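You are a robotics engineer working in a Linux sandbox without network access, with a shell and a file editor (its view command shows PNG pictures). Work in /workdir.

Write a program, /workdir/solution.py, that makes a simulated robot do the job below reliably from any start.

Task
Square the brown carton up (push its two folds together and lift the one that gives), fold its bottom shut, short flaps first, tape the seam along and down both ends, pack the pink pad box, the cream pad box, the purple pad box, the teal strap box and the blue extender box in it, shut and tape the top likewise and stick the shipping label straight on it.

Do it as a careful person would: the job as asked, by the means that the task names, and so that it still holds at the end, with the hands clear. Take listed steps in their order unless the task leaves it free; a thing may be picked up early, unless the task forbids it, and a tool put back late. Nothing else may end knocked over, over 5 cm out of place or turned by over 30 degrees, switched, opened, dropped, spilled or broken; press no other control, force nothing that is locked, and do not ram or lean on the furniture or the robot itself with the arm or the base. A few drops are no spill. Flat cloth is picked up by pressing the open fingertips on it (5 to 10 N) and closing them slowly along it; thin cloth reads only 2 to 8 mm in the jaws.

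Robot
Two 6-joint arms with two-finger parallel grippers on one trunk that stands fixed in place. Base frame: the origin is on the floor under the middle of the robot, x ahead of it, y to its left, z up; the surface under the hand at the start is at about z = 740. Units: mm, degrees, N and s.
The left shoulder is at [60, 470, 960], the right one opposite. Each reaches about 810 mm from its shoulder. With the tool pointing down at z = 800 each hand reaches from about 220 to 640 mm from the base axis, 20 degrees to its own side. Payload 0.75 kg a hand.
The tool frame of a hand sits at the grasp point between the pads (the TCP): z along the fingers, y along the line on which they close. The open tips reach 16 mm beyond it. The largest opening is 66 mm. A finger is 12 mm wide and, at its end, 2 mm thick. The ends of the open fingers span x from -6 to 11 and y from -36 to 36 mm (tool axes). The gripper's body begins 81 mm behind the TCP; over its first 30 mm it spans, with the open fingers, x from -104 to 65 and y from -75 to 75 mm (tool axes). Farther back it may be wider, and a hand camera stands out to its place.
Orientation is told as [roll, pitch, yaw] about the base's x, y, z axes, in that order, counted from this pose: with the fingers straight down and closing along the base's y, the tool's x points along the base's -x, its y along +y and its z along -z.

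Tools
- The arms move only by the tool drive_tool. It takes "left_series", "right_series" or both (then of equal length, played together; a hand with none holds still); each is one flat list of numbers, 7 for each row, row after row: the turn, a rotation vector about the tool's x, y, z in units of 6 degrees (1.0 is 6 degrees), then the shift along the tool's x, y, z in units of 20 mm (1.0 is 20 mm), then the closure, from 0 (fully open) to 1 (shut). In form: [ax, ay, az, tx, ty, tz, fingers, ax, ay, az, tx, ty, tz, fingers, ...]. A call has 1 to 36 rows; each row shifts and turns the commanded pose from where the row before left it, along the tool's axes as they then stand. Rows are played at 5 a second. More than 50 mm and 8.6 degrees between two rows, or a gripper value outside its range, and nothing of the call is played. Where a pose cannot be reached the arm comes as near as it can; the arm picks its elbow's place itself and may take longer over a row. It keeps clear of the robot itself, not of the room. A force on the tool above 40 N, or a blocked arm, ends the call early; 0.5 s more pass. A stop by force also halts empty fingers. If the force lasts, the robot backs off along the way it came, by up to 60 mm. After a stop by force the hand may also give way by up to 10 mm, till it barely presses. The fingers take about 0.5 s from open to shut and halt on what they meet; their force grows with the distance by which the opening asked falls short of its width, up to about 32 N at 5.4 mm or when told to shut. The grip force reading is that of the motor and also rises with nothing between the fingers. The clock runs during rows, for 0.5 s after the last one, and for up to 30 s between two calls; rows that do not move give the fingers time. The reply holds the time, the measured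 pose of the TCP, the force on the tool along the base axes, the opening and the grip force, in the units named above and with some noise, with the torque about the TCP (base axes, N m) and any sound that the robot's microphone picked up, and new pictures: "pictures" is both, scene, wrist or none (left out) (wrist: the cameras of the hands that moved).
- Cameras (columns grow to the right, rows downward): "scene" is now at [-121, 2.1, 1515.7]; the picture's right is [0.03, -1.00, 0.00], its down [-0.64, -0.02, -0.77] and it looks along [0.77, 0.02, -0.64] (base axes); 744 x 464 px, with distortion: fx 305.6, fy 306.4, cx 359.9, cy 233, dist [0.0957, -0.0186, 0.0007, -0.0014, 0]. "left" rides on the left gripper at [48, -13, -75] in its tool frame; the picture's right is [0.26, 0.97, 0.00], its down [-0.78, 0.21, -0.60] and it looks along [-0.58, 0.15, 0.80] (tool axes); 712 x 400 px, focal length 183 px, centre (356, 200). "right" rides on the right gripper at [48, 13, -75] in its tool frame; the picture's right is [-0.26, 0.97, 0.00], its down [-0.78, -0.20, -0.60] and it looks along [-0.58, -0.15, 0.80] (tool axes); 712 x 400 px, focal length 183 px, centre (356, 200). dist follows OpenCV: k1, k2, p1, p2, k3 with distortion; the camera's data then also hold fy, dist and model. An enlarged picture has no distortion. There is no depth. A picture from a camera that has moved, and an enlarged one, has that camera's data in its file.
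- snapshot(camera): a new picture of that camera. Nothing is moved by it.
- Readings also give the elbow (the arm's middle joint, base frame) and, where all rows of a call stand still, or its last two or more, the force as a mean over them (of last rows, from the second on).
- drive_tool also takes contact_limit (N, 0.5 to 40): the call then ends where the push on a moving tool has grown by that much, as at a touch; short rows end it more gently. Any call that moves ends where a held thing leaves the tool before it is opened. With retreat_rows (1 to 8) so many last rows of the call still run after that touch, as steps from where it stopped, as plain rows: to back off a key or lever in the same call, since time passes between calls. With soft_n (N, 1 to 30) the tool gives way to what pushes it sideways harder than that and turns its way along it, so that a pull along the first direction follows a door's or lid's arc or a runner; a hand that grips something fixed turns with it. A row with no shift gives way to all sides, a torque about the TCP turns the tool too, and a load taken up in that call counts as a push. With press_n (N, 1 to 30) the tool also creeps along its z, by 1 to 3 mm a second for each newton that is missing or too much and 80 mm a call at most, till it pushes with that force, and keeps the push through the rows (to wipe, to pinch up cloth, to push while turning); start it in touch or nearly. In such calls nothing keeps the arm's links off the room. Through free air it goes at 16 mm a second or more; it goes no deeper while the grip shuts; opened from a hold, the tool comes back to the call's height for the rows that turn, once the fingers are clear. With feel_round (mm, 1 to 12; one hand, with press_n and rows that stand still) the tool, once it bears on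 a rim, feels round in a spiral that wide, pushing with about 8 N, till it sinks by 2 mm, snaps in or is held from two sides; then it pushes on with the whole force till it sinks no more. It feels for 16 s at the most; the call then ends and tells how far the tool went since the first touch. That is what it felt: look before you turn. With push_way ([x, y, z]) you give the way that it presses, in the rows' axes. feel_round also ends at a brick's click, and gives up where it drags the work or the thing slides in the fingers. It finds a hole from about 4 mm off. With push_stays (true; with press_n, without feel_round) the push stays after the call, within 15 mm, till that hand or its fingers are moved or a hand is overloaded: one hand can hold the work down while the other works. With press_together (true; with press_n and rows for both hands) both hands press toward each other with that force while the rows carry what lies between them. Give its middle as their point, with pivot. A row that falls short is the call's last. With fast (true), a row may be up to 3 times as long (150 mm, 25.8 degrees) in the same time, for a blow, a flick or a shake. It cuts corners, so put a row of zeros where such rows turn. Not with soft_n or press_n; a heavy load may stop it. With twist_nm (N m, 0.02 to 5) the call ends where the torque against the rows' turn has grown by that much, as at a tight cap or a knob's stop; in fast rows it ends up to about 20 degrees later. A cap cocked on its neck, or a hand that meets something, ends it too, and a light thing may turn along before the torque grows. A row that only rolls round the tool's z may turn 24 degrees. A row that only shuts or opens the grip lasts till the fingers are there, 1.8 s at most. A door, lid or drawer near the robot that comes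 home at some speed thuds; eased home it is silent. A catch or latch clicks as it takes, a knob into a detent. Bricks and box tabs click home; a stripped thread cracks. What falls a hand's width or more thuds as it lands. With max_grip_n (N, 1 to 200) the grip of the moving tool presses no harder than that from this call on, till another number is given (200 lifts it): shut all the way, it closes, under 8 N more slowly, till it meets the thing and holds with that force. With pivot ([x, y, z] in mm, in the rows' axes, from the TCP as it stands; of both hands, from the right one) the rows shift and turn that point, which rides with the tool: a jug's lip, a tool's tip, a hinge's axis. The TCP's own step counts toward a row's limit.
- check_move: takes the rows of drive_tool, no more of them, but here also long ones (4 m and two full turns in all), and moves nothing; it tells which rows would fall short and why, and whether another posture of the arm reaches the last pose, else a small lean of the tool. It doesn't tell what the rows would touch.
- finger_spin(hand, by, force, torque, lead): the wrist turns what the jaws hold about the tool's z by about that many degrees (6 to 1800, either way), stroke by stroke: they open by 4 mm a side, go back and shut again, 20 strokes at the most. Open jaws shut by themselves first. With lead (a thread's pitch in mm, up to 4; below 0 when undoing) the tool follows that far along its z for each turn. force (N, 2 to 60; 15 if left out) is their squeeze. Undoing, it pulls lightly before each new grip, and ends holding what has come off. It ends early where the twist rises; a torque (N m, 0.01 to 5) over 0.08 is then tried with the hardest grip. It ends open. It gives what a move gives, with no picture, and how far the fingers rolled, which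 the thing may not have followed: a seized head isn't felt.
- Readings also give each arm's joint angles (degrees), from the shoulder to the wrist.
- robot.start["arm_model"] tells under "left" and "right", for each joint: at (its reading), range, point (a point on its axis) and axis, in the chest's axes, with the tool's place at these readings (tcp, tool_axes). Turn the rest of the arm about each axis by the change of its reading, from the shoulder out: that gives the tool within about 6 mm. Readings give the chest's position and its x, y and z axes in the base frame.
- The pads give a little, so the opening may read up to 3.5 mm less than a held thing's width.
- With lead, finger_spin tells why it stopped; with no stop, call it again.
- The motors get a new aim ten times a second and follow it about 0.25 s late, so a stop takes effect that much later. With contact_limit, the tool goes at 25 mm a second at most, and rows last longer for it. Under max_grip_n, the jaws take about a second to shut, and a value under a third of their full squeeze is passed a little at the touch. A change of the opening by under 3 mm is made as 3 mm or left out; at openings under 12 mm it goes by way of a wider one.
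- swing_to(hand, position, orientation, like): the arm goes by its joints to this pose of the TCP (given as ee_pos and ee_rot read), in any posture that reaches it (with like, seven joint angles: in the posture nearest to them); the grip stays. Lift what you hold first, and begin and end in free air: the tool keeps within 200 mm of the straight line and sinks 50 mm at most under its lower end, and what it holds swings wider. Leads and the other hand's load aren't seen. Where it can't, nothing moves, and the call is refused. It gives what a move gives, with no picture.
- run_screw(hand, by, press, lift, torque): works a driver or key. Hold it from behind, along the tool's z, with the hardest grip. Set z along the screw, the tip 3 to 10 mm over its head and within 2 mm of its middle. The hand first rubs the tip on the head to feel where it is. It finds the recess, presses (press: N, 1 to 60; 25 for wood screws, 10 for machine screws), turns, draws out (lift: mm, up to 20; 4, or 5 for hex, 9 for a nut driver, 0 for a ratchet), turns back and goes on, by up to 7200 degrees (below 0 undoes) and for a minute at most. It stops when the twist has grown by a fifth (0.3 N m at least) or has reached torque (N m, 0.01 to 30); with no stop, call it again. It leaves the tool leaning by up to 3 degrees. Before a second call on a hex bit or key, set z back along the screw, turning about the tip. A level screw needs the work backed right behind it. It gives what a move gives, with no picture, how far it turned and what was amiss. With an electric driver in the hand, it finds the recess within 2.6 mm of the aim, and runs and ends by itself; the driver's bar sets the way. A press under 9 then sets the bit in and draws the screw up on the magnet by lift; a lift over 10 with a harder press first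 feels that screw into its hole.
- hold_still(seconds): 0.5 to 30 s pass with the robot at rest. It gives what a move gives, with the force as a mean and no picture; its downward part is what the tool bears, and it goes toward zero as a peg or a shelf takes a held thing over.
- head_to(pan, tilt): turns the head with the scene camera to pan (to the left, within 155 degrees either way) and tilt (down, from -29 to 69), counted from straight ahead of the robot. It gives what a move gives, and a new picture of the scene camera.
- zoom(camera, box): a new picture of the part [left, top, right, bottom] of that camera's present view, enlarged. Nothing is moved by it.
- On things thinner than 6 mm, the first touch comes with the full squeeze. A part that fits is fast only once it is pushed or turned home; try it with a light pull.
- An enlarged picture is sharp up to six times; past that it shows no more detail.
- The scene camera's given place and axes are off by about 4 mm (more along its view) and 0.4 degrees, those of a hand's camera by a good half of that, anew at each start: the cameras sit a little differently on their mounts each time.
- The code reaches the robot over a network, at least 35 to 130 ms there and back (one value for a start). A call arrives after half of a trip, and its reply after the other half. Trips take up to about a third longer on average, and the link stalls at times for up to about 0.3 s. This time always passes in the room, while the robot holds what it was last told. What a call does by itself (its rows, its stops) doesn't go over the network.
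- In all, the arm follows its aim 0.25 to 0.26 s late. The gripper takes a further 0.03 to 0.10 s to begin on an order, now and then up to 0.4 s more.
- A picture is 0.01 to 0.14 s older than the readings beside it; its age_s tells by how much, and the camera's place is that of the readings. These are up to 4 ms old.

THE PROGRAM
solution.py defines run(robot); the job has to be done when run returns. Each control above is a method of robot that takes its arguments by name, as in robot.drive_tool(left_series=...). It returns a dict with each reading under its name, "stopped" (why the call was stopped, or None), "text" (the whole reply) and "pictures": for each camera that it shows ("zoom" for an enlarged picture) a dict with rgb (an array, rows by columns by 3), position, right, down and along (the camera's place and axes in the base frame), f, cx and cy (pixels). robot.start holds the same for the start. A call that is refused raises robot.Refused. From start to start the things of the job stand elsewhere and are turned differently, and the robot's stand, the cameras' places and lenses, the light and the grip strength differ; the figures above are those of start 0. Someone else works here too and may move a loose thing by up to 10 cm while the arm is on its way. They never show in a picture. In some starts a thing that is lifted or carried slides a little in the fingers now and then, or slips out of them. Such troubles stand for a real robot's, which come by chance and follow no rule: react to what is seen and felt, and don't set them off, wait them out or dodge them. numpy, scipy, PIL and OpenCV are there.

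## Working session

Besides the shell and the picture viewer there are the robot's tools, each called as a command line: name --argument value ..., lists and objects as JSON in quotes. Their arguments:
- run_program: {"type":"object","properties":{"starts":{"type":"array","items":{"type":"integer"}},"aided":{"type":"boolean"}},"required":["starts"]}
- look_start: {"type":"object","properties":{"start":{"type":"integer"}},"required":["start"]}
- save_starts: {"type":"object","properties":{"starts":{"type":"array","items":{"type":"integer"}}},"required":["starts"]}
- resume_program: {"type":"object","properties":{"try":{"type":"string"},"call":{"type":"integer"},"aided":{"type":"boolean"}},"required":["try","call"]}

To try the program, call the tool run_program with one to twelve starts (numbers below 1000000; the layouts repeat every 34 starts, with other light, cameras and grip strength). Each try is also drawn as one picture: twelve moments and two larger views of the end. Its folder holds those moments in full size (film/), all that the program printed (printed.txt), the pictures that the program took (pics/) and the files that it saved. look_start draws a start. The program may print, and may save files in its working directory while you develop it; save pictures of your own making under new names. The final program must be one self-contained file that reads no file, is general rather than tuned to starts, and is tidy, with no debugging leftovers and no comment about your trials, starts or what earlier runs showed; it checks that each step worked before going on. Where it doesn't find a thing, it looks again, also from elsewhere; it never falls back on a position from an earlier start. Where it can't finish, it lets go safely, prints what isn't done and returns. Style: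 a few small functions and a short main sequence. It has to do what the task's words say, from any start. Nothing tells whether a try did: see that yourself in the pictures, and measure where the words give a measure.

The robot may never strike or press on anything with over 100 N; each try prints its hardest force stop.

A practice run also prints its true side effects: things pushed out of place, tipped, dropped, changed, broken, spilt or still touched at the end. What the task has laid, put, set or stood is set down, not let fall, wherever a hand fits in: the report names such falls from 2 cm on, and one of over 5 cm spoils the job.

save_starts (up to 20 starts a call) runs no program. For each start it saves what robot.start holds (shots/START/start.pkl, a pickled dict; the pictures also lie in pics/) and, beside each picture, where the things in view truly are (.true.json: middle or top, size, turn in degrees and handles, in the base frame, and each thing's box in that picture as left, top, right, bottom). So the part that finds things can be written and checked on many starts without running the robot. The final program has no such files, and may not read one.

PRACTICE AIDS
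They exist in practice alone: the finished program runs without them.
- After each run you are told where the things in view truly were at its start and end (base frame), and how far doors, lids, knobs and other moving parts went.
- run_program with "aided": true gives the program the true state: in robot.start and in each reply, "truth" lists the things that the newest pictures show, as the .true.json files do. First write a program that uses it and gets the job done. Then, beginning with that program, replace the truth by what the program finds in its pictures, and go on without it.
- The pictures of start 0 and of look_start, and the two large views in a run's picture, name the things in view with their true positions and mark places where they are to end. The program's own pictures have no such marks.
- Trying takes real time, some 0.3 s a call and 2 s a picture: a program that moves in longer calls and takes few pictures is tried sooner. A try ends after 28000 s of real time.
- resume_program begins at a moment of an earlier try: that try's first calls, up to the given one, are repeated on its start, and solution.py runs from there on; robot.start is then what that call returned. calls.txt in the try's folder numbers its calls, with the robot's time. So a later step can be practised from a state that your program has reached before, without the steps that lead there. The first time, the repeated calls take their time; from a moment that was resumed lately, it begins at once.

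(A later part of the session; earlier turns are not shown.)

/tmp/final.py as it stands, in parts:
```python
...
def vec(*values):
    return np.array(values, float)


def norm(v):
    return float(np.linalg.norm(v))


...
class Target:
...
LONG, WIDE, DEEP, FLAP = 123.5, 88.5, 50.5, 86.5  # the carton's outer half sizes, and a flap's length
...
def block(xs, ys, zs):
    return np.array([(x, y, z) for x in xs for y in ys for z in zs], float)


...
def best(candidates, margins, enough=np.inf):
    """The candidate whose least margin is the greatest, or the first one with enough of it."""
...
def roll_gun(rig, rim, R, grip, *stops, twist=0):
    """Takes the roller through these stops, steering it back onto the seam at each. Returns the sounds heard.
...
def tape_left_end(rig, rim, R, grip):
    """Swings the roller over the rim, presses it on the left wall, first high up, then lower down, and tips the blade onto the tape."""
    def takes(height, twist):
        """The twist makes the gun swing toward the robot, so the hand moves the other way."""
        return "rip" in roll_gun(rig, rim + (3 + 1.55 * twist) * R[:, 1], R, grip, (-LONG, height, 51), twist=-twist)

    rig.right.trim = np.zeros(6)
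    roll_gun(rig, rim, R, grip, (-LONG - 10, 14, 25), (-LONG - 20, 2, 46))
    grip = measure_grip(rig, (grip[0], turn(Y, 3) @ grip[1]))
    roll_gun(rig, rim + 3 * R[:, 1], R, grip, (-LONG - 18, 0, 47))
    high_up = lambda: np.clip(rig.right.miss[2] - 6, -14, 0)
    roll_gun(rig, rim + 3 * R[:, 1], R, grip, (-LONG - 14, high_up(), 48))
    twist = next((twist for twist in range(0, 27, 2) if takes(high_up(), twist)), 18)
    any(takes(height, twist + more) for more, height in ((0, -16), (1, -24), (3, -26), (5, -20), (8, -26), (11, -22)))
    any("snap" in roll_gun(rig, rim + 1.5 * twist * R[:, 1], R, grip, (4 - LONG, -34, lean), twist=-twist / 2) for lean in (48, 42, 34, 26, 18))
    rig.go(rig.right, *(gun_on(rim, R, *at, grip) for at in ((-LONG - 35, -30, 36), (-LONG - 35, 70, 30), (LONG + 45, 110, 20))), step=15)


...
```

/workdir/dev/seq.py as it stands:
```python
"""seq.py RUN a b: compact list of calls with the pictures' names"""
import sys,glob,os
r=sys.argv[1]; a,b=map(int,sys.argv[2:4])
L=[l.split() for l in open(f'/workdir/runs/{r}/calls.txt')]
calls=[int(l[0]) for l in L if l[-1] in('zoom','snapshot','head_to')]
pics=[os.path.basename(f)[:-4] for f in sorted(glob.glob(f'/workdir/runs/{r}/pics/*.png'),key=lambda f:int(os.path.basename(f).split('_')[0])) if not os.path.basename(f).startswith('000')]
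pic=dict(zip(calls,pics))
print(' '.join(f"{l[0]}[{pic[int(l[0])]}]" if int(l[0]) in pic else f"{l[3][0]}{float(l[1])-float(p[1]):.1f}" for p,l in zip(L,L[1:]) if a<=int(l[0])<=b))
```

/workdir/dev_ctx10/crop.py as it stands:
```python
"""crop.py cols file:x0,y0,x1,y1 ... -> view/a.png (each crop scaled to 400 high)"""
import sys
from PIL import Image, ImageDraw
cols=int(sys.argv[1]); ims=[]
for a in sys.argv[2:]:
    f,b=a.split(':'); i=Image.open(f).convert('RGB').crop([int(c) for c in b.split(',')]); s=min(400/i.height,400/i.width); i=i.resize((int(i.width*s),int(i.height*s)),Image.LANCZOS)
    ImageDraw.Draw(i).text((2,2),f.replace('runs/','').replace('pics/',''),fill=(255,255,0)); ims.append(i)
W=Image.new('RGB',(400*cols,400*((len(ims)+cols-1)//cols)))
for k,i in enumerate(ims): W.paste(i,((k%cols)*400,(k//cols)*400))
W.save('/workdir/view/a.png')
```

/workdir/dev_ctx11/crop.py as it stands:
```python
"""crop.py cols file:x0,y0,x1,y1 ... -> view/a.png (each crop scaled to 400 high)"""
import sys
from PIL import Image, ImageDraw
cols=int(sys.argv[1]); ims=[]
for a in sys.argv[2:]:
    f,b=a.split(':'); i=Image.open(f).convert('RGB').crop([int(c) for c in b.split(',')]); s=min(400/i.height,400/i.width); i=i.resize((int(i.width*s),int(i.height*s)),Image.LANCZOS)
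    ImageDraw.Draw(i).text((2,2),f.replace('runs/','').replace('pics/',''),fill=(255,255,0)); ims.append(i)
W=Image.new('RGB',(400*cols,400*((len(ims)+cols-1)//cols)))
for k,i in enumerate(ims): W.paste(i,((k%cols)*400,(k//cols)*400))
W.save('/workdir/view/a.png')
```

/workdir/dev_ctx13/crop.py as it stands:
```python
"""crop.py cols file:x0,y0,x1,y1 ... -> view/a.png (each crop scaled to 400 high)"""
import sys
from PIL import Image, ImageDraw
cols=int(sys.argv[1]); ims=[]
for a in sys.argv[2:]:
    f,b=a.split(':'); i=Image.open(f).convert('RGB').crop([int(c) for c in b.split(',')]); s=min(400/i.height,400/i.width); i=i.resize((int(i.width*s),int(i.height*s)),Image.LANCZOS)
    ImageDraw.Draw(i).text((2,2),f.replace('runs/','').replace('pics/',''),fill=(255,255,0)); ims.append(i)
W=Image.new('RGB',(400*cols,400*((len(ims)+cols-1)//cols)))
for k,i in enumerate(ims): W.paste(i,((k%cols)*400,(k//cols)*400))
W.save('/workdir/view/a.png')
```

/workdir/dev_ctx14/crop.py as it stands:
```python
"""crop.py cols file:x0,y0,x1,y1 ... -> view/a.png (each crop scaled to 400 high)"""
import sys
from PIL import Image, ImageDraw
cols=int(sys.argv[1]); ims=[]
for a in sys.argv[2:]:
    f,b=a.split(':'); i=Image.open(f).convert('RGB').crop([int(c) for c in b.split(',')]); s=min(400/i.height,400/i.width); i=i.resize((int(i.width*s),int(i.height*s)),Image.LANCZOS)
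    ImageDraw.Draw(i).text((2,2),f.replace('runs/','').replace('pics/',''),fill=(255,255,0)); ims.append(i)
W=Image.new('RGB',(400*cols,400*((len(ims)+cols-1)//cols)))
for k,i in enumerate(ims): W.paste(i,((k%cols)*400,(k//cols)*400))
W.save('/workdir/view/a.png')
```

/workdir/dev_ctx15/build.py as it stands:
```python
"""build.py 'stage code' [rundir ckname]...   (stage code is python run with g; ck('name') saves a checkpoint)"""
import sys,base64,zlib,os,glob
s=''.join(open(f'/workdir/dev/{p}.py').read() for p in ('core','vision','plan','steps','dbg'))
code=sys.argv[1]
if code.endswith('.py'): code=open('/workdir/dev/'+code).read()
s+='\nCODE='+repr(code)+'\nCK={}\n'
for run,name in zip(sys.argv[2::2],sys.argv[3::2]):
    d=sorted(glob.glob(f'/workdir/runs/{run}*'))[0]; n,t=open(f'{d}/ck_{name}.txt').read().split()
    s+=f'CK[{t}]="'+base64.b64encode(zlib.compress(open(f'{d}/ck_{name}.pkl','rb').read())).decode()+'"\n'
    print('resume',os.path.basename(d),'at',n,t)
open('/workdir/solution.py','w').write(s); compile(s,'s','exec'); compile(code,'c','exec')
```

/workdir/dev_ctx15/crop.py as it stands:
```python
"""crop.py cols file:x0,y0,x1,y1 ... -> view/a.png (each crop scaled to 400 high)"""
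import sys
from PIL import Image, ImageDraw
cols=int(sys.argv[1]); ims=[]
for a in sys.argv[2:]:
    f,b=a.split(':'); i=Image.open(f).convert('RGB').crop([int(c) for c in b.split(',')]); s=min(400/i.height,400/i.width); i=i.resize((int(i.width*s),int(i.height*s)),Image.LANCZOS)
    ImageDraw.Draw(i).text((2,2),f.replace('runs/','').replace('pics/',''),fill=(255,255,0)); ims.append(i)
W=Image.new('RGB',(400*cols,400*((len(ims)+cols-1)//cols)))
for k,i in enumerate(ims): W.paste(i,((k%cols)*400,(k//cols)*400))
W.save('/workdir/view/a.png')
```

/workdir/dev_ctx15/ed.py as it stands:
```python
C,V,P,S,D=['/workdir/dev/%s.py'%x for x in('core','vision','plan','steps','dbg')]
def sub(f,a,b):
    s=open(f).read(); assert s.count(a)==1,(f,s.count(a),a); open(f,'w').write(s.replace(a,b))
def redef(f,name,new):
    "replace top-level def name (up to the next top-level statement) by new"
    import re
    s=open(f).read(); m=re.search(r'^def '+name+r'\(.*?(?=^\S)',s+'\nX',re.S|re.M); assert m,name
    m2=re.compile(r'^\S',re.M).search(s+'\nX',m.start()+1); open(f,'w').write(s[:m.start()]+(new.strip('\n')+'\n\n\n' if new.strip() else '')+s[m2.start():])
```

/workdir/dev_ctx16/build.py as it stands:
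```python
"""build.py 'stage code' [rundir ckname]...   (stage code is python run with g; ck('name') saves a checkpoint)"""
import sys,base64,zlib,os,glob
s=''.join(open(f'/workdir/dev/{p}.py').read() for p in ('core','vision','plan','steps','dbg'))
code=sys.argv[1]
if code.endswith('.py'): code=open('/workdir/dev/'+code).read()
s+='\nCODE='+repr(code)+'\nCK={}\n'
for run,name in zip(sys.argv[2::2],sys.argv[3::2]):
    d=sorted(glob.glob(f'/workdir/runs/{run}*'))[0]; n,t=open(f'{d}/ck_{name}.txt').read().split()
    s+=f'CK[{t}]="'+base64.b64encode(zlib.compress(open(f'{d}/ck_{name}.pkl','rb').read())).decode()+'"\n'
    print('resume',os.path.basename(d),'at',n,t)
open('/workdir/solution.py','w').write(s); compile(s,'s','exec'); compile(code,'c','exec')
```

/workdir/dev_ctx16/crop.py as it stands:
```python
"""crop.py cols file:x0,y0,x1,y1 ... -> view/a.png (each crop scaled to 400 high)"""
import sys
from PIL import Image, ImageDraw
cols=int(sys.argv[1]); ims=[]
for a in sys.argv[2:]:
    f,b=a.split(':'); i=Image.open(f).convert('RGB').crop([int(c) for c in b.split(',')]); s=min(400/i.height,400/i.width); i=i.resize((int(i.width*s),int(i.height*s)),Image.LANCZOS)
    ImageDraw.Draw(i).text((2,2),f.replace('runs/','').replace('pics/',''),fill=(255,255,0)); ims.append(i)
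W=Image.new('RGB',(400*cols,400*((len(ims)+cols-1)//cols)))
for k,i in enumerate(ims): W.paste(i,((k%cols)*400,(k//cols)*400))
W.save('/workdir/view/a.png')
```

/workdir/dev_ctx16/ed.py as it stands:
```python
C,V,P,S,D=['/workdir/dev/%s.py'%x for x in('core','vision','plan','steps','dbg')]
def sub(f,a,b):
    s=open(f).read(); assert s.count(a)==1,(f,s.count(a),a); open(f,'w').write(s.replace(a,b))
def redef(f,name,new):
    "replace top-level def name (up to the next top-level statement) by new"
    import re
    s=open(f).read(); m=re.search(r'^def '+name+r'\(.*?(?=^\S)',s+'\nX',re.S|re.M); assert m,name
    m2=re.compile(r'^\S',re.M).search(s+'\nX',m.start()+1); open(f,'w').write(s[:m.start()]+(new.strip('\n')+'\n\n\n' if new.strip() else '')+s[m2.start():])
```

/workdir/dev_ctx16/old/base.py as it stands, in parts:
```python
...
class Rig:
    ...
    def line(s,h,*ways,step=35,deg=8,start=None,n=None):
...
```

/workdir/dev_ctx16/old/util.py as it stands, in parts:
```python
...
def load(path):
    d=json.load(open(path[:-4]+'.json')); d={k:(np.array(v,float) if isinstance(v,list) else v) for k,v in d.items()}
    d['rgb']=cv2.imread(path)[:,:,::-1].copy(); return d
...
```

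```bash
cd /workdir; grep -n "^\[2[67][0-9]\]\|^\[28[0-9]\]" runs/105_start94/log.txt | cut -c1-210; python3 dev/seq.py 105_start94 266 278; echo; grep -n "^\[45[0-9]\]\|^\[46[0-4]\]" runs/094_start65/log.txt | cut -c1-210 | tail -8
```

```text
148:[260]   roll [-138.    0.   48.] w 21.8 l 48 t 9 ax [  1. -14.] m [ 1. -1. 12.] true [-146.   -4.  -15.] mine [-139.    1.  -13.] F 24
149:[261]   ! drive_tool ['heard: rip']
150:[261]   roll [-124.    0.   51.] w 22.1 l 48 t 9 ax [ -0. -15.] m [ 3.  1. 10.] true [-141.   -5.  -19.] mine [-130.    1.  -13.] F 30
151:[262]   roll [-124.  -16.   51.] w 22.1 l 48 t 9 ax [ -1. -15.] m [2. 2. 4.] true [-142.   -7.  -30.] mine [-130.   -0.  -23.] F 6
152:[263]   roll [-124.  -24.   51.] w 22.1 l 48 t 8 ax [ -0. -14.] m [3. 1. 5.] true [-140.   -7.  -37.] mine [-129.   -1.  -31.] F 6
153:[264]   ! drive_tool ['heard: rip']
154:[264]   roll [-124.  -26.   51.] w 22.4 l 48 t 8 ax [ -0. -13.] m [4. 1. 5.] true [-142.   -7.  -41.] mine [-128.   -2.  -32.] F 20
155:[265]   roll [-120.  -34.   48.] w 22.4 l 44 t 8 ax [ -2. -14.] m [ 4. -1. 10.] true [-141.  -13.  -56.] mine [-126.   -0.  -46.] F 29
156:[266]   ! drive_tool ['heard: snap']
157:[266]   roll [-120.  -34.   42.] w 22.4 l 38 t 7 ax [ -2. -11.] m [ 5.  1. 10.] true [-143.  -15.  -53.] mine [-128.   -2.  -46.] F 26
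158:[275]   ! drive_tool ['heard: thud', 'stopped in row 4 (right hand): the held thing left the tool; the commanded pose is now the measured one']
159:[275] FAILED close a move was cut short: stopped in row 4 (right hand): the held thing left the tool; the commanded pose is now the measured one C [290.0, -226.0, 876.0] -79.0 tilt 90 back.b=90 back.wall=88
160:[275]   where L p[ 220.3  400.7 1099.5] e[ 0.3  0.7 -0.5] er[ 0.2 -0.1  0.2] F[ 2.  1. -0.] w18.2 R p[ 405.9 -594.4  987.9] e[0. 0. 0.] er[0. 0. 0.] F[0. 1. 2.] w0.0
161:[288]   locate carton with its bottom open scene [ 378.5 -200.4  -78.2] score 0.67 match 0.41
162:[288]   locate carton with its bottom loose scene [ 377.1 -201.1  -77.3] score 0.87 match 0.69
163:[288]   locate carton with its bottom shut scene [ 378.3 -202.3  -77.4] score 0.92 match 0.88
164:[289]   locate carton with its bottom shut scene [ 378.4 -202.   -77.3] score 0.93 match 0.82
d1.6 d7.6 d1.0 d0.9 d1.6 s1.5 s1.5 s1.6 s1.6 d2.1 276[314_scene] d1.4 d1.4

281:[463]   grip [-0.5  2.4 -3.4  0.3 -4.6  0.2] 0.23 pivot 5.2 O-err [ 9.8  3.3 11.2] w 22.0 
282:[463]   grip [1.4 0.1 0.1 0.1 4.3 0.3] 0.14 pivot -3.7 O-err [13.2  1.1  1.2] w 22.0 
283:[463]   grip [-1.5  0.2 -0.7  0.  -7.6  0.9] 0.15 pivot 8.3 O-err [ 7.9  0.5 18.6] w 22.0 
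284:[463]   grip [ 0.3  0.8 -0.8  0.2 18.4  1.3] 0.06 pivot -17.6 O-err [ 10.7   0.5 -21.1] w 22.0 
285:[463]   grip [-2.2 -0.6  0.4 -0.1 32.7  3.8] 0.05 pivot -31.5 O-err [  1.9  -2.7 -40. ] w 22.0 
286:[463] FAILED close the tape gun is not in the hand C [313.0, -192.0, 876.0] -71.0 tilt 90 back.b=90 front.b=90 right.b=90 right.wall=91
287:[463]   where L p[ 218.8  400.7 1099.9] e[-1.2  0.7 -0.1] er[-0.   0.1 -0. ] F[ 4. -3.  1.] w18.4 R p[ 407.2 -594.   983.3] e[ 0.6 -0.5 -3.7] er[-0.3  0.5  0.3] F[ 1. -0.  4.] w22.0
```

```bash
cd /workdir; grep -n "FAILED\|tape gun\|CK" runs/105_start94/log.txt | cut -c1-170 | sed -n 8,30p; python3 - <<'EOF'
import pickle
f=open('/workdir/runs/105_start94/at.pkl','rb'); last=None
try:
    while True:
        n,a,p,t=pickle.load(f)
        if 'red tape gun' in t and n>=276: last=(n,t['red tape gun'])
except EOFError: pass
print(last)
EOF
python3 dev/crop.py 1 runs/105_start94/pics/314_scene.png:420,130,744,400
```

```text
87:[200]   locate tape gun right [ 525.9 -508.1    7.8] score 0.77 match 1.00
159:[275] FAILED close a move was cut short: stopped in row 4 (right hand): the held thing left the tool; the commanded pose is now the measured one C [290.0, -226.0, 876
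169:[303] CK bottom t=408.6 C [290.0, -226.0, 876.0] -79.0 tilt 90 back.b=90 back.wall=88 front.b=90 left.b=90 right.b=90 right.wall=92
184:[338] CK lay_on_side t=463.6 C [407.0, -194.0, 915.0] -72.0 tilt 180 front.b=90 left.wall=92 right.b=90 right.wall=92
199:[372] CK stand_upright t=518.0 C [489.0, -167.0, 792.0] -71.0 tilt 90 back.b=90 back.wall=88 right.b=90 right.wall=92
212:[390] FAILED pack the pink box is not in the hand C [489.0, -167.0, 792.0] -71.0 tilt 90 back.wall=88 left.b=90 left.wall=92
237:[461] CK pink t=646.9 C [489.0, -167.0, 792.0] -71.0 tilt 90 back.b=90 back.wall=88 right.b=90 right.wall=92
261:[508] CK cream t=717.0 C [489.0, -167.0, 792.0] -71.0 tilt 90 back.wall=88 right.b=90 right.wall=92
285:[556] CK purple t=789.5 C [489.0, -167.0, 792.0] -71.0 tilt 90 back.wall=88 right.b=90 right.wall=92
298:[573] FAILED pack the teal box is not in the hand C [489.0, -167.0, 792.0] -71.0 tilt 90 front.b=90 left.b=90 left.wall=92
323:[643] CK teal t=913.2 C [489.0, -167.0, 792.0] -71.0 tilt 90 back.wall=88 right.b=90 right.wall=92
336:[653] FAILED pack the blue box is not in the hand C [489.0, -167.0, 792.0] -71.0 tilt 90 back.b=90 back.wall=88 front.b=90 left.b=90 left.wall=92
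361:[724] CK blue t=1029.4 C [489.0, -167.0, 792.0] -71.0 tilt 90 back.b=90 back.wall=88 right.b=90 right.wall=92
382:[776] CK held_top t=1112.0 C [482.0, -183.0, 792.0] -76.0 tilt 90 back.b=90 back.t=90 back.wall=88 front.b=90 front.t=90 left.b=90 left.t=90 left.wall=92 right.t=90
384:[778]   locate tape gun scene [ 417.9 -587.4  -17.2] score 0.56 match 0.29
385:[779]   locate tape gun scene [ 419.2 -588.7  -17.5] score 0.63 match 0.35
386:[784]   locate tape gun right [ 418.8 -592.8  -20. ] score 0.60 match 0.77
387:[787]   locate tape gun right [ 434.7 -565.3   -6.4] score 0.36 match 0.38
389:[787] FAILED tape_seam the tape gun has been moved C [482.0, -183.0, 792.0] -76.0 tilt 90 back.b=90 back.t=90 back.wall=88 front.b=90 front.t=90 left.b=90 left.t=90 l
392:[796]   locate tape gun scene [ 422.4 -595.7  -20.9] score 0.62 match 0.39
393:[797]   locate tape gun scene [ 419.3 -590.6  -18.3] score 0.63 match 0.45
394:[800]   locate tape gun right [ 424.2 -582.   -12.3] score 0.33 match 0.60
395:[805]   locate tape gun right [ 417.2 -594.7  -20.9] score 0.57 match 0.86
(1308, {'name': 'red tape gun', 'centre': [370.0, -591.0, 789.0], 'size': [307.0, 125.0, 58.0], 'yaw': -10.0, 'tilt': 90, 'foot_top_z': [676.0, 903.0], 'handles': [[278.0, -574.0, 772.0]]})
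```

View /workdir/view/a.png

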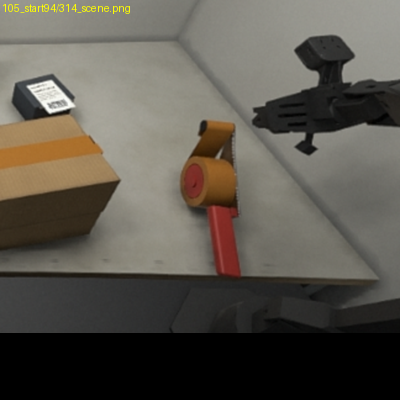

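```bash
cd /workdir; python3 dev/final.py /tmp/f.py; awk 'length>140{print NR": "$0}' /tmp/f.py; awk 'length>130' /tmp/f.py | wc -l; awk 'length>120' /tmp/f.py | wc -l
```

```text
unused top: set()
unused attrs: set() set()
unused in play {'rows'}
1825 lines; 5 over 140; longest 156
118:     """Joint angles for a pose close to the last ones. Where a straight wrist would make the forearm spin, the tool stays a little turned."""
238:             self.heard += [word for line in reply["text"].splitlines() if line.startswith("heard:") for word in line.replace(",", " ").split()]
435:          "pink": (0.18, -0.17), "rose": (0.05, -0.11), "cream": (0.13, 0.03), "purple": (-0.16, -0.24), "teal": (-0.47, 0.19), "blue": (-0.6, -0.04)}
1105:     return best(sorted(block(range(260, 521, 15), range(-120, 121, 15), range(-60, 61, 20)), key=lambda place: norm(place - vec(310, 20, 20))), margins, 20)
1545:     any("snap" in roll_gun(rig, rim + 1.5 * twist * R[:, 1], R, grip, (4 - LONG, -34, lean), twist=-twist / 2) for lean in (48, 42, 34, 26, 18))
35
77
```

```bash
cd /workdir; cat > /tmp/ed7.py <<'EOF'
exec(open('dev/ed.py').read())
sub(C,'''    """Joint angles for a pose close to the last ones. Where a straight wrist would make the forearm spin, the tool stays a little turned."""
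''','''    """Joint angles for a pose, close to the last ones.

    Where a straight wrist would make the forearm spin, the tool stays a little turned.
    """
''')
sub(C,'''            self.heard += [word for line in reply["text"].splitlines() if line.startswith("heard:") for word in line.replace(",", " ").split()]
''','''            sounds = " ".join(line for line in reply["text"].splitlines() if line.startswith("heard:"))
            self.heard += sounds.replace(",", " ").split()
''')
sub(V,'''         "pink": (0.18, -0.17), "rose": (0.05, -0.11), "cream": (0.13, 0.03), "purple": (-0.16, -0.24), "teal": (-0.47, 0.19), "blue": (-0.6, -0.04)}
''','''         "pink": (0.18, -0.17), "rose": (0.05, -0.11), "cream": (0.13, 0.03), "purple": (-0.16, -0.24),
         "teal": (-0.47, 0.19), "blue": (-0.6, -0.04)}
''')
sub(P,'''    return best(sorted(block(range(260, 521, 15), range(-120, 121, 15), range(-60, 61, 20)), key=lambda place: norm(place - vec(310, 20, 20))), margins, 20)
''','''    places = block(range(260, 521, 15), range(-120, 121, 15), range(-60, 61, 20))
    return best(sorted(places, key=lambda place: norm(place - vec(310, 20, 20))), margins, 20)
''')
sub(S,'''    any(takes(height, twist + more) for more, height in ((0, -16), (1, -24), (3, -26), (5, -20), (8, -26), (11, -22)))
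    any("snap" in roll_gun(rig, rim + 1.5 * twist * R[:, 1], R, grip, (4 - LONG, -34, lean), twist=-twist / 2) for lean in (48, 42, 34, 26, 18))
''','''    for more, height in (0, -16), (1, -24), (3, -26), (5, -20), (8, -26), (11, -22):
        if takes(height, twist + more):
            break
    for lean in 48, 42, 34, 26, 18:
        if "snap" in roll_gun(rig, rim + 1.5 * twist * R[:, 1], R, grip, (4 - LONG, -34, lean), twist=-twist / 2):
            break
''')
EOF
python3 /tmp/ed7.py; python3 dev/final.py /tmp/f.py; python3 dev/build.py "job(g)"; python3 -c "
print([ (s,s%34) for s in range(151,164)])"
```

```text
unused top: set()
unused attrs: set() set()
unused in play {'rows'}
1835 lines; 0 over 140; longest 140
[(151, 15), (152, 16), (153, 17), (154, 18), (155, 19), (156, 20), (157, 21), (158, 22), (159, 23), (160, 24), (161, 25), (162, 26), (163, 27)]
```

run_program --starts '[140,151,152,153,154,155,156,157,158,159,160,161]' --aided true

```text
start 140: the program ran to its end; ended at 1287 s after 881 calls; force stops 0; side effects: none; picture: runs/110_start140/film.png
truly, at the start (base frame, mm): pink pad box middle [419.0, 142.0, 767.0], turned 179.0 degrees; brown carton inside top [400.0, -78.0, 828.0], turned -79.0 degrees; cream pad box middle [563.0, 134.0, 767.0], turned 173.0 degrees; purple pad box middle [379.0, 231.0, 767.0], turned 176.0 degrees; teal strap box middle [502.0, 223.0, 764.0], turned 179.0 degrees; blue extender box middle [613.0, 217.0, 764.0], turned 172.0 degrees; shipping label middle [688.0, -292.0, 815.0], turned -105.0 degrees; brown carton left bottom flap middle [349.0, -52.0, 749.0], turned to 0.0 degrees (shut 90.0, open 0.0); brown carton front bottom flap middle [352.0, -88.0, 742.0], turned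 to 0.0 degrees (shut 90.0, open 0.0); brown carton left wall middle [437.0, -35.0, 749.0], turned to 2.0 degrees (shut 90.0, open 0.0); brown carton back bottom flap middle [384.0, -254.0, 752.0], turned to 0.0 degrees (shut 90.0, open 0.0); brown carton back wall middle [476.0, -237.0, 752.0], turned to 178.0 degrees (shut 90.0, open 0.0); brown carton left top flap middle [525.0, -18.0, 749.0], turned to 0.0 degrees (shut 90.0, open 0.0); brown carton front top flap middle [536.0, -52.0, 742.0], turned to 0.0 degrees (shut 90.0, open 0.0); brown carton back top flap middle [568.0, -219.0, 752.0], turned to 0.0 degrees (shut 90.0, open 0.0); goods board middle [491.0, 181.0, 744.0], turned 86.0 degrees
truly, at the end (base frame, mm): brown carton middle [483.0, -192.0, 792.0], turned -74.0 degrees; shipping label middle [356.0, -220.0, 845.0], turned 15.0 degrees; brown carton back top flap middle [356.0, -222.0, 843.0], turned to 90.1 degrees (shut 90.0, open 0.0); brown carton right top flap middle [421.0, -288.0, 839.0], turned to 89.9 degrees (shut 90.0, open 0.0); brown carton back wall middle [314.0, -234.0, 792.0], turned to 88.0 degrees (shut 90.0, open 0.0); brown carton right wall middle [432.0, -330.0, 792.0], turned to 92.0 degrees (shut 90.0, open 0.0); brown carton front top flap middle [441.0, -204.0, 843.0], turned to 90.1 degrees (shut 90.0, open 0.0); brown carton left top flap middle [375.0, -138.0, 839.0], turned to 89.9 degrees (shut 90.0, open 0.0); red tape gun middle [438.0, -463.0, 769.0], turned 18.0 degrees
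truly, parts that move: brown carton left bottom flap turns from 90 (shut) to 0 (open) degrees: 0 at the start, 0 to 97.9 on the way, 89.7 at the end; brown carton front bottom flap turns from 90 (shut) to 0 (open) degrees: 0 at the start, 0 to 90.3 on the way, 90 at the end; brown carton left wall turns from 90 (shut) to 0 (open) degrees: 2 at the start, 2 to 135 on the way, 92 at the end; brown carton back bottom flap turns from 90 (shut) to 0 (open) degrees: 0 at the start, 0 to 90.3 on the way, 90 at the end; brown carton back wall turns from 90 (shut) to 0 (open) degrees: 178 at the start, 45 to 178 on the way, 88 at the end; brown carton left top flap turns from 90 (shut) to 0 (open) degrees: 0 at the start, -2.4 to 93.8 on the way, 89.9 at the end; brown carton front top flap turns from 90 (shut) to 0 (open) degrees: 0 at the start, -0.3 to 90.3 on the way, 90.1 at the end; brown carton back top flap turns from 90 (shut) to 0 (open) degrees: 0 at the start, -1.9 to 90.3 on the way, 90.1 at the end
pack: the pink is not seen in its place

start 151: the program ran to its end; ended at 1189 s after 829 calls; force stops 0; side effects: none; picture: runs/110_start151/film.png
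truly, at the start (base frame, mm): pink pad box middle [365.0, 66.0, 767.0], turned -178.0 degrees; brown carton inside top [411.0, -206.0, 828.0], turned -94.0 degrees; cream pad box middle [510.0, 66.0, 767.0], turned 177.0 degrees; purple pad box middle [320.0, 153.0, 767.0], turned 180.0 degrees; teal strap box middle [443.0, 152.0, 764.0], turned -177.0 degrees; blue extender box middle [555.0, 151.0, 764.0], turned 176.0 degrees; shipping label middle [708.0, -387.0, 815.0], turned -114.0 degrees; brown carton left bottom flap middle [368.0, -168.0, 749.0], turned to 0.0 degrees (shut 90.0, open 0.0); brown carton front bottom flap middle [362.0, -203.0, 742.0], turned to 0.0 degrees (shut 90.0, open 0.0); brown carton left wall middle [458.0, -175.0, 749.0], turned to 2.0 degrees (shut 90.0, open 0.0); brown carton back bottom flap middle [349.0, -372.0, 752.0], turned to 0.0 degrees (shut 90.0, open 0.0); brown carton left top flap middle [548.0, -182.0, 749.0], turned to 0.0 degrees (shut 90.0, open 0.0); brown carton back wall middle [443.0, -379.0, 752.0], turned to 178.0 degrees (shut 90.0, open 0.0); brown carton front top flap middle [549.0, -217.0, 742.0], turned to 0.0 degrees (shut 90.0, open 0.0); brown carton right bottom flap middle [350.0, -407.0, 745.0], turned to -0.0 degrees (shut 90.0, open 0.0); brown carton back top flap middle [536.0, -386.0, 752.0], turned to 0.0 degrees (shut 90.0, open 0.0)
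truly, at the end (base frame, mm): brown carton middle [429.0, -227.0, 792.0], turned -72.0 degrees; shipping label middle [303.0, -260.0, 845.0], turned 17.0 degrees; brown carton back top flap middle [303.0, -261.0, 843.0], turned to 90.0 degrees (shut 90.0, open 0.0); brown carton right top flap middle [371.0, -325.0, 839.0], turned to 89.9 degrees (shut 90.0, open 0.0); brown carton back wall middle [262.0, -275.0, 792.0], turned to 88.0 degrees (shut 90.0, open 0.0); brown carton front top flap middle [388.0, -240.0, 843.0], turned to 90.2 degrees (shut 90.0, open 0.0); brown carton right wall middle [382.0, -367.0, 792.0], turned to 92.0 degrees (shut 90.0, open 0.0); brown carton left top flap middle [320.0, -176.0, 839.0], turned to 89.9 degrees (shut 90.0, open 0.0); brown carton left wall middle [308.0, -135.0, 792.0], turned to 92.0 degrees (shut 90.0, open 0.0)
truly, parts that move: brown carton left bottom flap turns from 90 (shut) to 0 (open) degrees: 0 at the start, 0 to 93.7 on the way, 89.7 at the end; brown carton front bottom flap turns from 90 (shut) to 0 (open) degrees: 0 at the start, 0 to 90.3 on the way, 90 at the end; brown carton left wall turns from 90 (shut) to 0 (open) degrees: 2 at the start, 2 to 135 on the way, 92 at the end; brown carton back bottom flap turns from 90 (shut) to 0 (open) degrees: 0 at the start, 0 to 90.3 on the way, 90 at the end; brown carton left top flap turns from 90 (shut) to 0 (open) degrees: 0 at the start, -1.3 to 97.8 on the way, 89.9 at the end; brown carton back wall turns from 90 (shut) to 0 (open) degrees: 178 at the start, 45 to 178 on the way, 88 at the end; brown carton front top flap turns from 90 (shut) to 0 (open) degrees: 0 at the start, 0 to 90.3 on the way, 90.2 at the end; brown carton right bottom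 flap turns from 90 (shut) to 0 (open) degrees: -0 at the start, -0 to 100.1 on the way, 89.7 at the end

start 152: the program ran to its end; ended at 1366 s after 954 calls; force stops 0; side effects: none; picture: runs/110_start152/film.png
truly, at the start (base frame, mm): brown carton middle [368.0, 72.0, 742.0], turned -81.0 degrees; pink pad box middle [360.0, 280.0, 767.0], turned 177.0 degrees; brown carton inside top [324.0, 65.0, 828.0], turned -81.0 degrees; cream pad box middle [505.0, 267.0, 767.0], turned 172.0 degrees; purple pad box middle [323.0, 370.0, 767.0], turned 175.0 degrees; teal strap box middle [445.0, 359.0, 764.0], turned 178.0 degrees; blue extender box middle [557.0, 349.0, 764.0], turned 171.0 degrees; shipping label middle [607.0, -150.0, 815.0], turned -128.0 degrees; brown carton front bottom flap middle [275.0, 58.0, 742.0], turned to 0.0 degrees (shut 90.0, open 0.0); brown carton left bottom flap middle [273.0, 93.0, 749.0], turned to 0.0 degrees (shut 90.0, open 0.0); brown carton left wall middle [362.0, 107.0, 749.0], turned to 2.0 degrees (shut 90.0, open 0.0); brown carton back bottom flap middle [302.0, -110.0, 752.0], turned to 0.0 degrees (shut 90.0, open 0.0); brown carton back wall middle [395.0, -95.0, 752.0], turned to 178.0 degrees (shut 90.0, open 0.0); brown carton left top flap middle [451.0, 121.0, 749.0], turned to 0.0 degrees (shut 90.0, open 0.0); brown carton front top flap middle [460.0, 87.0, 742.0], turned to 0.0 degrees (shut 90.0, open 0.0); brown carton back top flap middle [487.0, -80.0, 752.0], turned to 0.0 degrees (shut 90.0, open 0.0)
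truly, at the end (base frame, mm): brown carton middle [471.0, -165.0, 792.0], turned -75.0 degrees; shipping label middle [345.0, -198.0, 845.0], turned 15.0 degrees; brown carton right top flap middle [408.0, -263.0, 839.0], turned to 89.9 degrees (shut 90.0, open 0.0); brown carton back top flap middle [345.0, -199.0, 843.0], turned to 90.0 degrees (shut 90.0, open 0.0); brown carton back wall middle [303.0, -210.0, 792.0], turned to 90.1 degrees (shut 90.0, open 0.0); brown carton right wall middle [419.0, -305.0, 792.0], turned to 89.9 degrees (shut 90.0, open 0.0); red tape gun middle [416.0, -385.0, 769.0], turned 4.0 degrees; brown carton front top flap middle [429.0, -176.0, 843.0], turned to 90.2 degrees (shut 90.0, open 0.0); brown carton left top flap middle [367.0, -111.0, 839.0], turned to 89.9 degrees (shut 90.0, open 0.0); goods board middle [434.0, 317.0, 744.0], turned 85.0 degrees
truly, parts that move: brown carton front bottom flap turns from 90 (shut) to 0 (open) degrees: 0 at the start, 0 to 90.3 on the way, 90 at the end; brown carton left bottom flap turns from 90 (shut) to 0 (open) degrees: 0 at the start, 0 to 95.1 on the way, 89.7 at the end; brown carton left wall turns from 90 (shut) to 0 (open) degrees: 2 at the start, 2 to 135 on the way, 89.9 at the end; brown carton back bottom flap turns from 90 (shut) to 0 (open) degrees: 0 at the start, 0 to 90.3 on the way, 90 at the end; brown carton back wall turns from 90 (shut) to 0 (open) degrees: 178 at the start, 45 to 178 on the way, 90.1 at the end; brown carton left top flap turns from 90 (shut) to 0 (open) degrees: 0 at the start, -1.8 to 96.5 on the way, 89.9 at the end; brown carton front top flap turns from 90 (shut) to 0 (open) degrees: 0 at the start, 0 to 90.3 on the way, 90.2 at the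 end; brown carton back top flap turns from 90 (shut) to 0 (open) degrees: 0 at the start, -0.4 to 90.3 on the way, 90 at the end
close: the carton has strayed
pack: the cream is not seen in its place

start 153: the program ran to its end; ended at 1566 s after 1081 calls; force stops 0; side effects: none; picture: runs/110_start153/film.png
truly, at the start (base frame, mm): brown carton middle [405.0, -45.0, 742.0], turned -77.0 degrees; pink pad box middle [483.0, 304.0, 767.0], turned 18.0 degrees; brown carton inside top [361.0, -55.0, 828.0], turned -77.0 degrees; cream pad box middle [344.0, 264.0, 767.0], turned 13.0 degrees; purple pad box middle [550.0, 233.0, 767.0], turned 16.0 degrees; teal strap box middle [432.0, 199.0, 764.0], turned 19.0 degrees; blue extender box middle [325.0, 169.0, 764.0], turned 12.0 degrees; shipping label middle [697.0, -250.0, 815.0], turned -93.0 degrees; brown carton front bottom flap middle [313.0, -65.0, 742.0], turned to 0.0 degrees (shut 90.0, open 0.0); brown carton left bottom flap middle [309.0, -30.0, 749.0], turned to 0.0 degrees (shut 90.0, open 0.0); brown carton back bottom flap middle [350.0, -231.0, 752.0], turned to 0.0 degrees (shut 90.0, open 0.0); brown carton left wall middle [397.0, -11.0, 749.0], turned to 2.0 degrees (shut 90.0, open 0.0); goods board middle [428.0, 243.0, 744.0], turned -74.0 degrees; brown carton back wall middle [442.0, -211.0, 752.0], turned to 178.0 degrees (shut 90.0, open 0.0); brown carton front top flap middle [496.0, -24.0, 742.0], turned to 0.0 degrees (shut 90.0, open 0.0); brown carton left top flap middle [485.0, 9.0, 749.0], turned to 0.0 degrees (shut 90.0, open 0.0)
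truly, at the end (base frame, mm): brown carton middle [484.0, -147.0, 792.0], turned -69.0 degrees; shipping label middle [362.0, -187.0, 845.0], turned 20.0 degrees; brown carton back top flap middle [360.0, -187.0, 843.0], turned to 90.1 degrees (shut 90.0, open 0.0); brown carton right top flap middle [431.0, -248.0, 839.0], turned to 89.9 degrees (shut 90.0, open 0.0); brown carton back wall middle [320.0, -202.0, 792.0], turned to 88.0 degrees (shut 90.0, open 0.0); brown carton right wall middle [445.0, -289.0, 792.0], turned to 92.0 degrees (shut 90.0, open 0.0); red tape gun middle [427.0, -428.0, 769.0], turned 6.0 degrees; brown carton front top flap middle [444.0, -162.0, 843.0], turned to 90.1 degrees (shut 90.0, open 0.0); brown carton left top flap middle [373.0, -101.0, 839.0], turned to 89.9 degrees (shut 90.0, open 0.0); goods board middle [428.0, 243.0, 744.0], turned -74.0 degrees
truly, parts that move: brown carton front bottom flap turns from 90 (shut) to 0 (open) degrees: 0 at the start, 0 to 90.3 on the way, 90 at the end; brown carton left bottom flap turns from 90 (shut) to 0 (open) degrees: 0 at the start, 0 to 100 on the way, 89.7 at the end; brown carton back bottom flap turns from 90 (shut) to 0 (open) degrees: 0 at the start, 0 to 90.3 on the way, 90 at the end; brown carton left wall turns from 90 (shut) to 0 (open) degrees: 2 at the start, 2 to 135 on the way, 92 at the end; brown carton back wall turns from 90 (shut) to 0 (open) degrees: 178 at the start, 45 to 178 on the way, 88 at the end; brown carton front top flap turns from 90 (shut) to 0 (open) degrees: 0 at the start, -0.9 to 90.3 on the way, 90.1 at the end; brown carton left top flap turns from 90 (shut) to 0 (open) degrees: 0 at the start, -0.3 to 96.7 on the way, 89.9 at the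 end; brown carton back top flap turns from 90 (shut) to 0 (open) degrees: 0 at the start, -1.2 to 90.3 on the way, 90.1 at the end
square_up: the carton has not opened
square_up: the carton has not opened
square_up: the carton has not opened
close: a move was cut short: stopped in row 14 (right hand): the held thing left the tool; the commanded pose is now the measured one
pack: the teal is not seen in its place

start 154: the program ran to its end; ended at 1244 s after 868 calls; force stops 0; side effects: none; picture: runs/110_start154/film.png
truly, at the start (base frame, mm): pink pad box middle [407.0, 172.0, 767.0], turned -180.0 degrees; brown carton inside top [353.0, -50.0, 828.0], turned -102.0 degrees; cream pad box middle [552.0, 167.0, 767.0], turned 175.0 degrees; purple pad box middle [364.0, 259.0, 767.0], turned 178.0 degrees; teal strap box middle [487.0, 255.0, 764.0], turned -179.0 degrees; blue extender box middle [599.0, 251.0, 764.0], turned 174.0 degrees; shipping label middle [665.0, -313.0, 815.0], turned -98.0 degrees; brown carton left bottom flap middle [315.0, -7.0, 749.0], turned to 0.0 degrees (shut 90.0, open 0.0); brown carton front bottom flap middle [304.0, -40.0, 742.0], turned to 0.0 degrees (shut 90.0, open 0.0); brown carton left wall middle [403.0, -25.0, 749.0], turned to 2.0 degrees (shut 90.0, open 0.0); brown carton back bottom flap middle [269.0, -207.0, 752.0], turned to 0.0 degrees (shut 90.0, open 0.0); brown carton back wall middle [361.0, -226.0, 752.0], turned to 178.0 degrees (shut 90.0, open 0.0); goods board middle [478.0, 212.0, 744.0], turned 88.0 degrees; brown carton left top flap middle [491.0, -44.0, 749.0], turned to 0.0 degrees (shut 90.0, open 0.0); brown carton front top flap middle [488.0, -79.0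, 742.0], turned to 0.0 degrees (shut 90.0, open 0.0); brown carton back top flap middle [453.0, -245.0, 752.0], turned to 0.0 degrees (shut 90.0, open 0.0)
truly, at the end (base frame, mm): brown carton middle [476.0, -197.0, 792.0], turned -71.0 degrees; shipping label middle [352.0, -235.0, 845.0], turned 18.0 degrees; brown carton back top flap middle [351.0, -235.0, 843.0], turned to 90.0 degrees (shut 90.0, open 0.0); brown carton right top flap middle [419.0, -297.0, 839.0], turned to 89.9 degrees (shut 90.0, open 0.0); brown carton back wall middle [310.0, -249.0, 792.0], turned to 88.6 degrees (shut 90.0, open 0.0); brown carton right wall middle [432.0, -339.0, 792.0], turned to 91.4 degrees (shut 90.0, open 0.0); brown carton front top flap middle [435.0, -211.0, 843.0], turned to 90.1 degrees (shut 90.0, open 0.0); brown carton left top flap middle [366.0, -149.0, 839.0], turned to 89.9 degrees (shut 90.0, open 0.0); red tape gun middle [433.0, -492.0, 769.0], turned 12.0 degrees; brown carton left wall middle [354.0, -108.0, 792.0], turned to 91.4 degrees (shut 90.0, open 0.0)
truly, parts that move: brown carton left bottom flap turns from 90 (shut) to 0 (open) degrees: 0 at the start, 0 to 94.8 on the way, 89.7 at the end; brown carton front bottom flap turns from 90 (shut) to 0 (open) degrees: 0 at the start, 0 to 90.3 on the way, 90 at the end; brown carton left wall turns from 90 (shut) to 0 (open) degrees: 2 at the start, 2 to 135 on the way, 91.4 at the end; brown carton back bottom flap turns from 90 (shut) to 0 (open) degrees: 0 at the start, 0 to 90.3 on the way, 90 at the end; brown carton back wall turns from 90 (shut) to 0 (open) degrees: 178 at the start, 45 to 178 on the way, 88.6 at the end; brown carton left top flap turns from 90 (shut) to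 0 (open) degrees: 0 at the start, -1.4 to 94.8 on the way, 89.9 at the end; brown carton front top flap turns from 90 (shut) to 0 (open) degrees: 0 at the start, -0.3 to 90.3 on the way, 90.1 at the end; brown carton back top flap turns from 90 (shut) to 0 (open) degrees: 0 at the start, -1.1 to 90.3 on the way, 90 at the end
pack: the cream is not seen in its place

start 155: the program ran to its end; ended at 1558 s after 1081 calls; force stops 0; side effects: none; picture: runs/110_start155/film.png
truly, at the start (base frame, mm): pink pad box middle [390.0, 218.0, 767.0], turned -176.0 degrees; brown carton inside top [445.0, -12.0, 828.0], turned -90.0 degrees; cream pad box middle [535.0, 222.0, 767.0], turned 179.0 degrees; purple pad box middle [343.0, 303.0, 767.0], turned -178.0 degrees; teal strap box middle [466.0, 306.0, 764.0], turned -175.0 degrees; blue extender box middle [578.0, 310.0, 764.0], turned 178.0 degrees; shipping label middle [729.0, -234.0, 815.0], turned -53.0 degrees; brown carton front bottom flap middle [396.0, -12.0, 742.0], turned to 0.0 degrees (shut 90.0, open 0.0); brown carton back bottom flap middle [397.0, -182.0, 752.0], turned to 0.0 degrees (shut 90.0, open 0.0); brown carton left bottom flap middle [400.0, 23.0, 749.0], turned to 0.0 degrees (shut 90.0, open 0.0); goods board middle [459.0, 263.0, 744.0], turned 92.0 degrees; brown carton back wall middle [491.0, -182.0, 752.0], turned to 178.0 degrees (shut 90.0, open 0.0); brown carton left wall middle [490.0, 23.0, 749.0], turned to 2.0 degrees (shut 90.0, open 0.0); brown carton front top flap middle [584.0, -11.0, 742.0], turned to 0.0 degrees (shut 90.0, open 0.0); brown carton back top flap middle [585.0, -181.0, 752.0], turned to 0.0 degrees (shut 90.0, open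 0.0); brown carton left top flap middle [580.0, 24.0, 749.0], turned to 0.0 degrees (shut 90.0, open 0.0)
truly, at the end (base frame, mm): brown carton middle [487.0, -176.0, 792.0], turned -74.0 degrees; shipping label middle [361.0, -210.0, 845.0], turned 16.0 degrees; brown carton back top flap middle [360.0, -207.0, 843.0], turned to 90.0 degrees (shut 90.0, open 0.0); brown carton right top flap middle [426.0, -273.0, 839.0], turned to 89.9 degrees (shut 90.0, open 0.0); brown carton back wall middle [318.0, -219.0, 792.0], turned to 88.0 degrees (shut 90.0, open 0.0); brown carton right wall middle [437.0, -315.0, 792.0], turned to 92.0 degrees (shut 90.0, open 0.0); brown carton front top flap middle [445.0, -188.0, 843.0], turned to 90.2 degrees (shut 90.0, open 0.0); brown carton left top flap middle [379.0, -122.0, 839.0], turned to 89.9 degrees (shut 90.0, open 0.0); red tape gun middle [505.0, -443.0, 769.0], turned 15.0 degrees
truly, parts that move: brown carton front bottom flap turns from 90 (shut) to 0 (open) degrees: 0 at the start, 0 to 90.3 on the way, 90 at the end; brown carton back bottom flap turns from 90 (shut) to 0 (open) degrees: 0 at the start, 0 to 90.3 on the way, 90 at the end; brown carton left bottom flap turns from 90 (shut) to 0 (open) degrees: 0 at the start, -0.8 to 99 on the way, 89.7 at the end; brown carton back wall turns from 90 (shut) to 0 (open) degrees: 178 at the start, 45 to 178 on the way, 88 at the end; brown carton left wall turns from 90 (shut) to 0 (open) degrees: 2 at the start, 2 to 135 on the way, 92 at the end; brown carton front top flap turns from 90 (shut) to 0 (open) degrees: 0 at the start, -0.5 to 90.3 on the way, 90.2 at the end; brown carton back top flap turns from 90 (shut) to 0 (open) degrees: 0 at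 the start, -1 to 90.3 on the way, 90 at the end; brown carton left top flap turns from 90 (shut) to 0 (open) degrees: 0 at the start, -0.2 to 95.3 on the way, 89.9 at the end
square_up: the carton has not opened
square_up: the carton has not opened
square_up: the carton has not opened
pack: the pink is not seen in its place

start 156: the program ran to its end; ended at 1523 s after 1070 calls; force stops 0; side effects: none; picture: runs/110_start156/film.png
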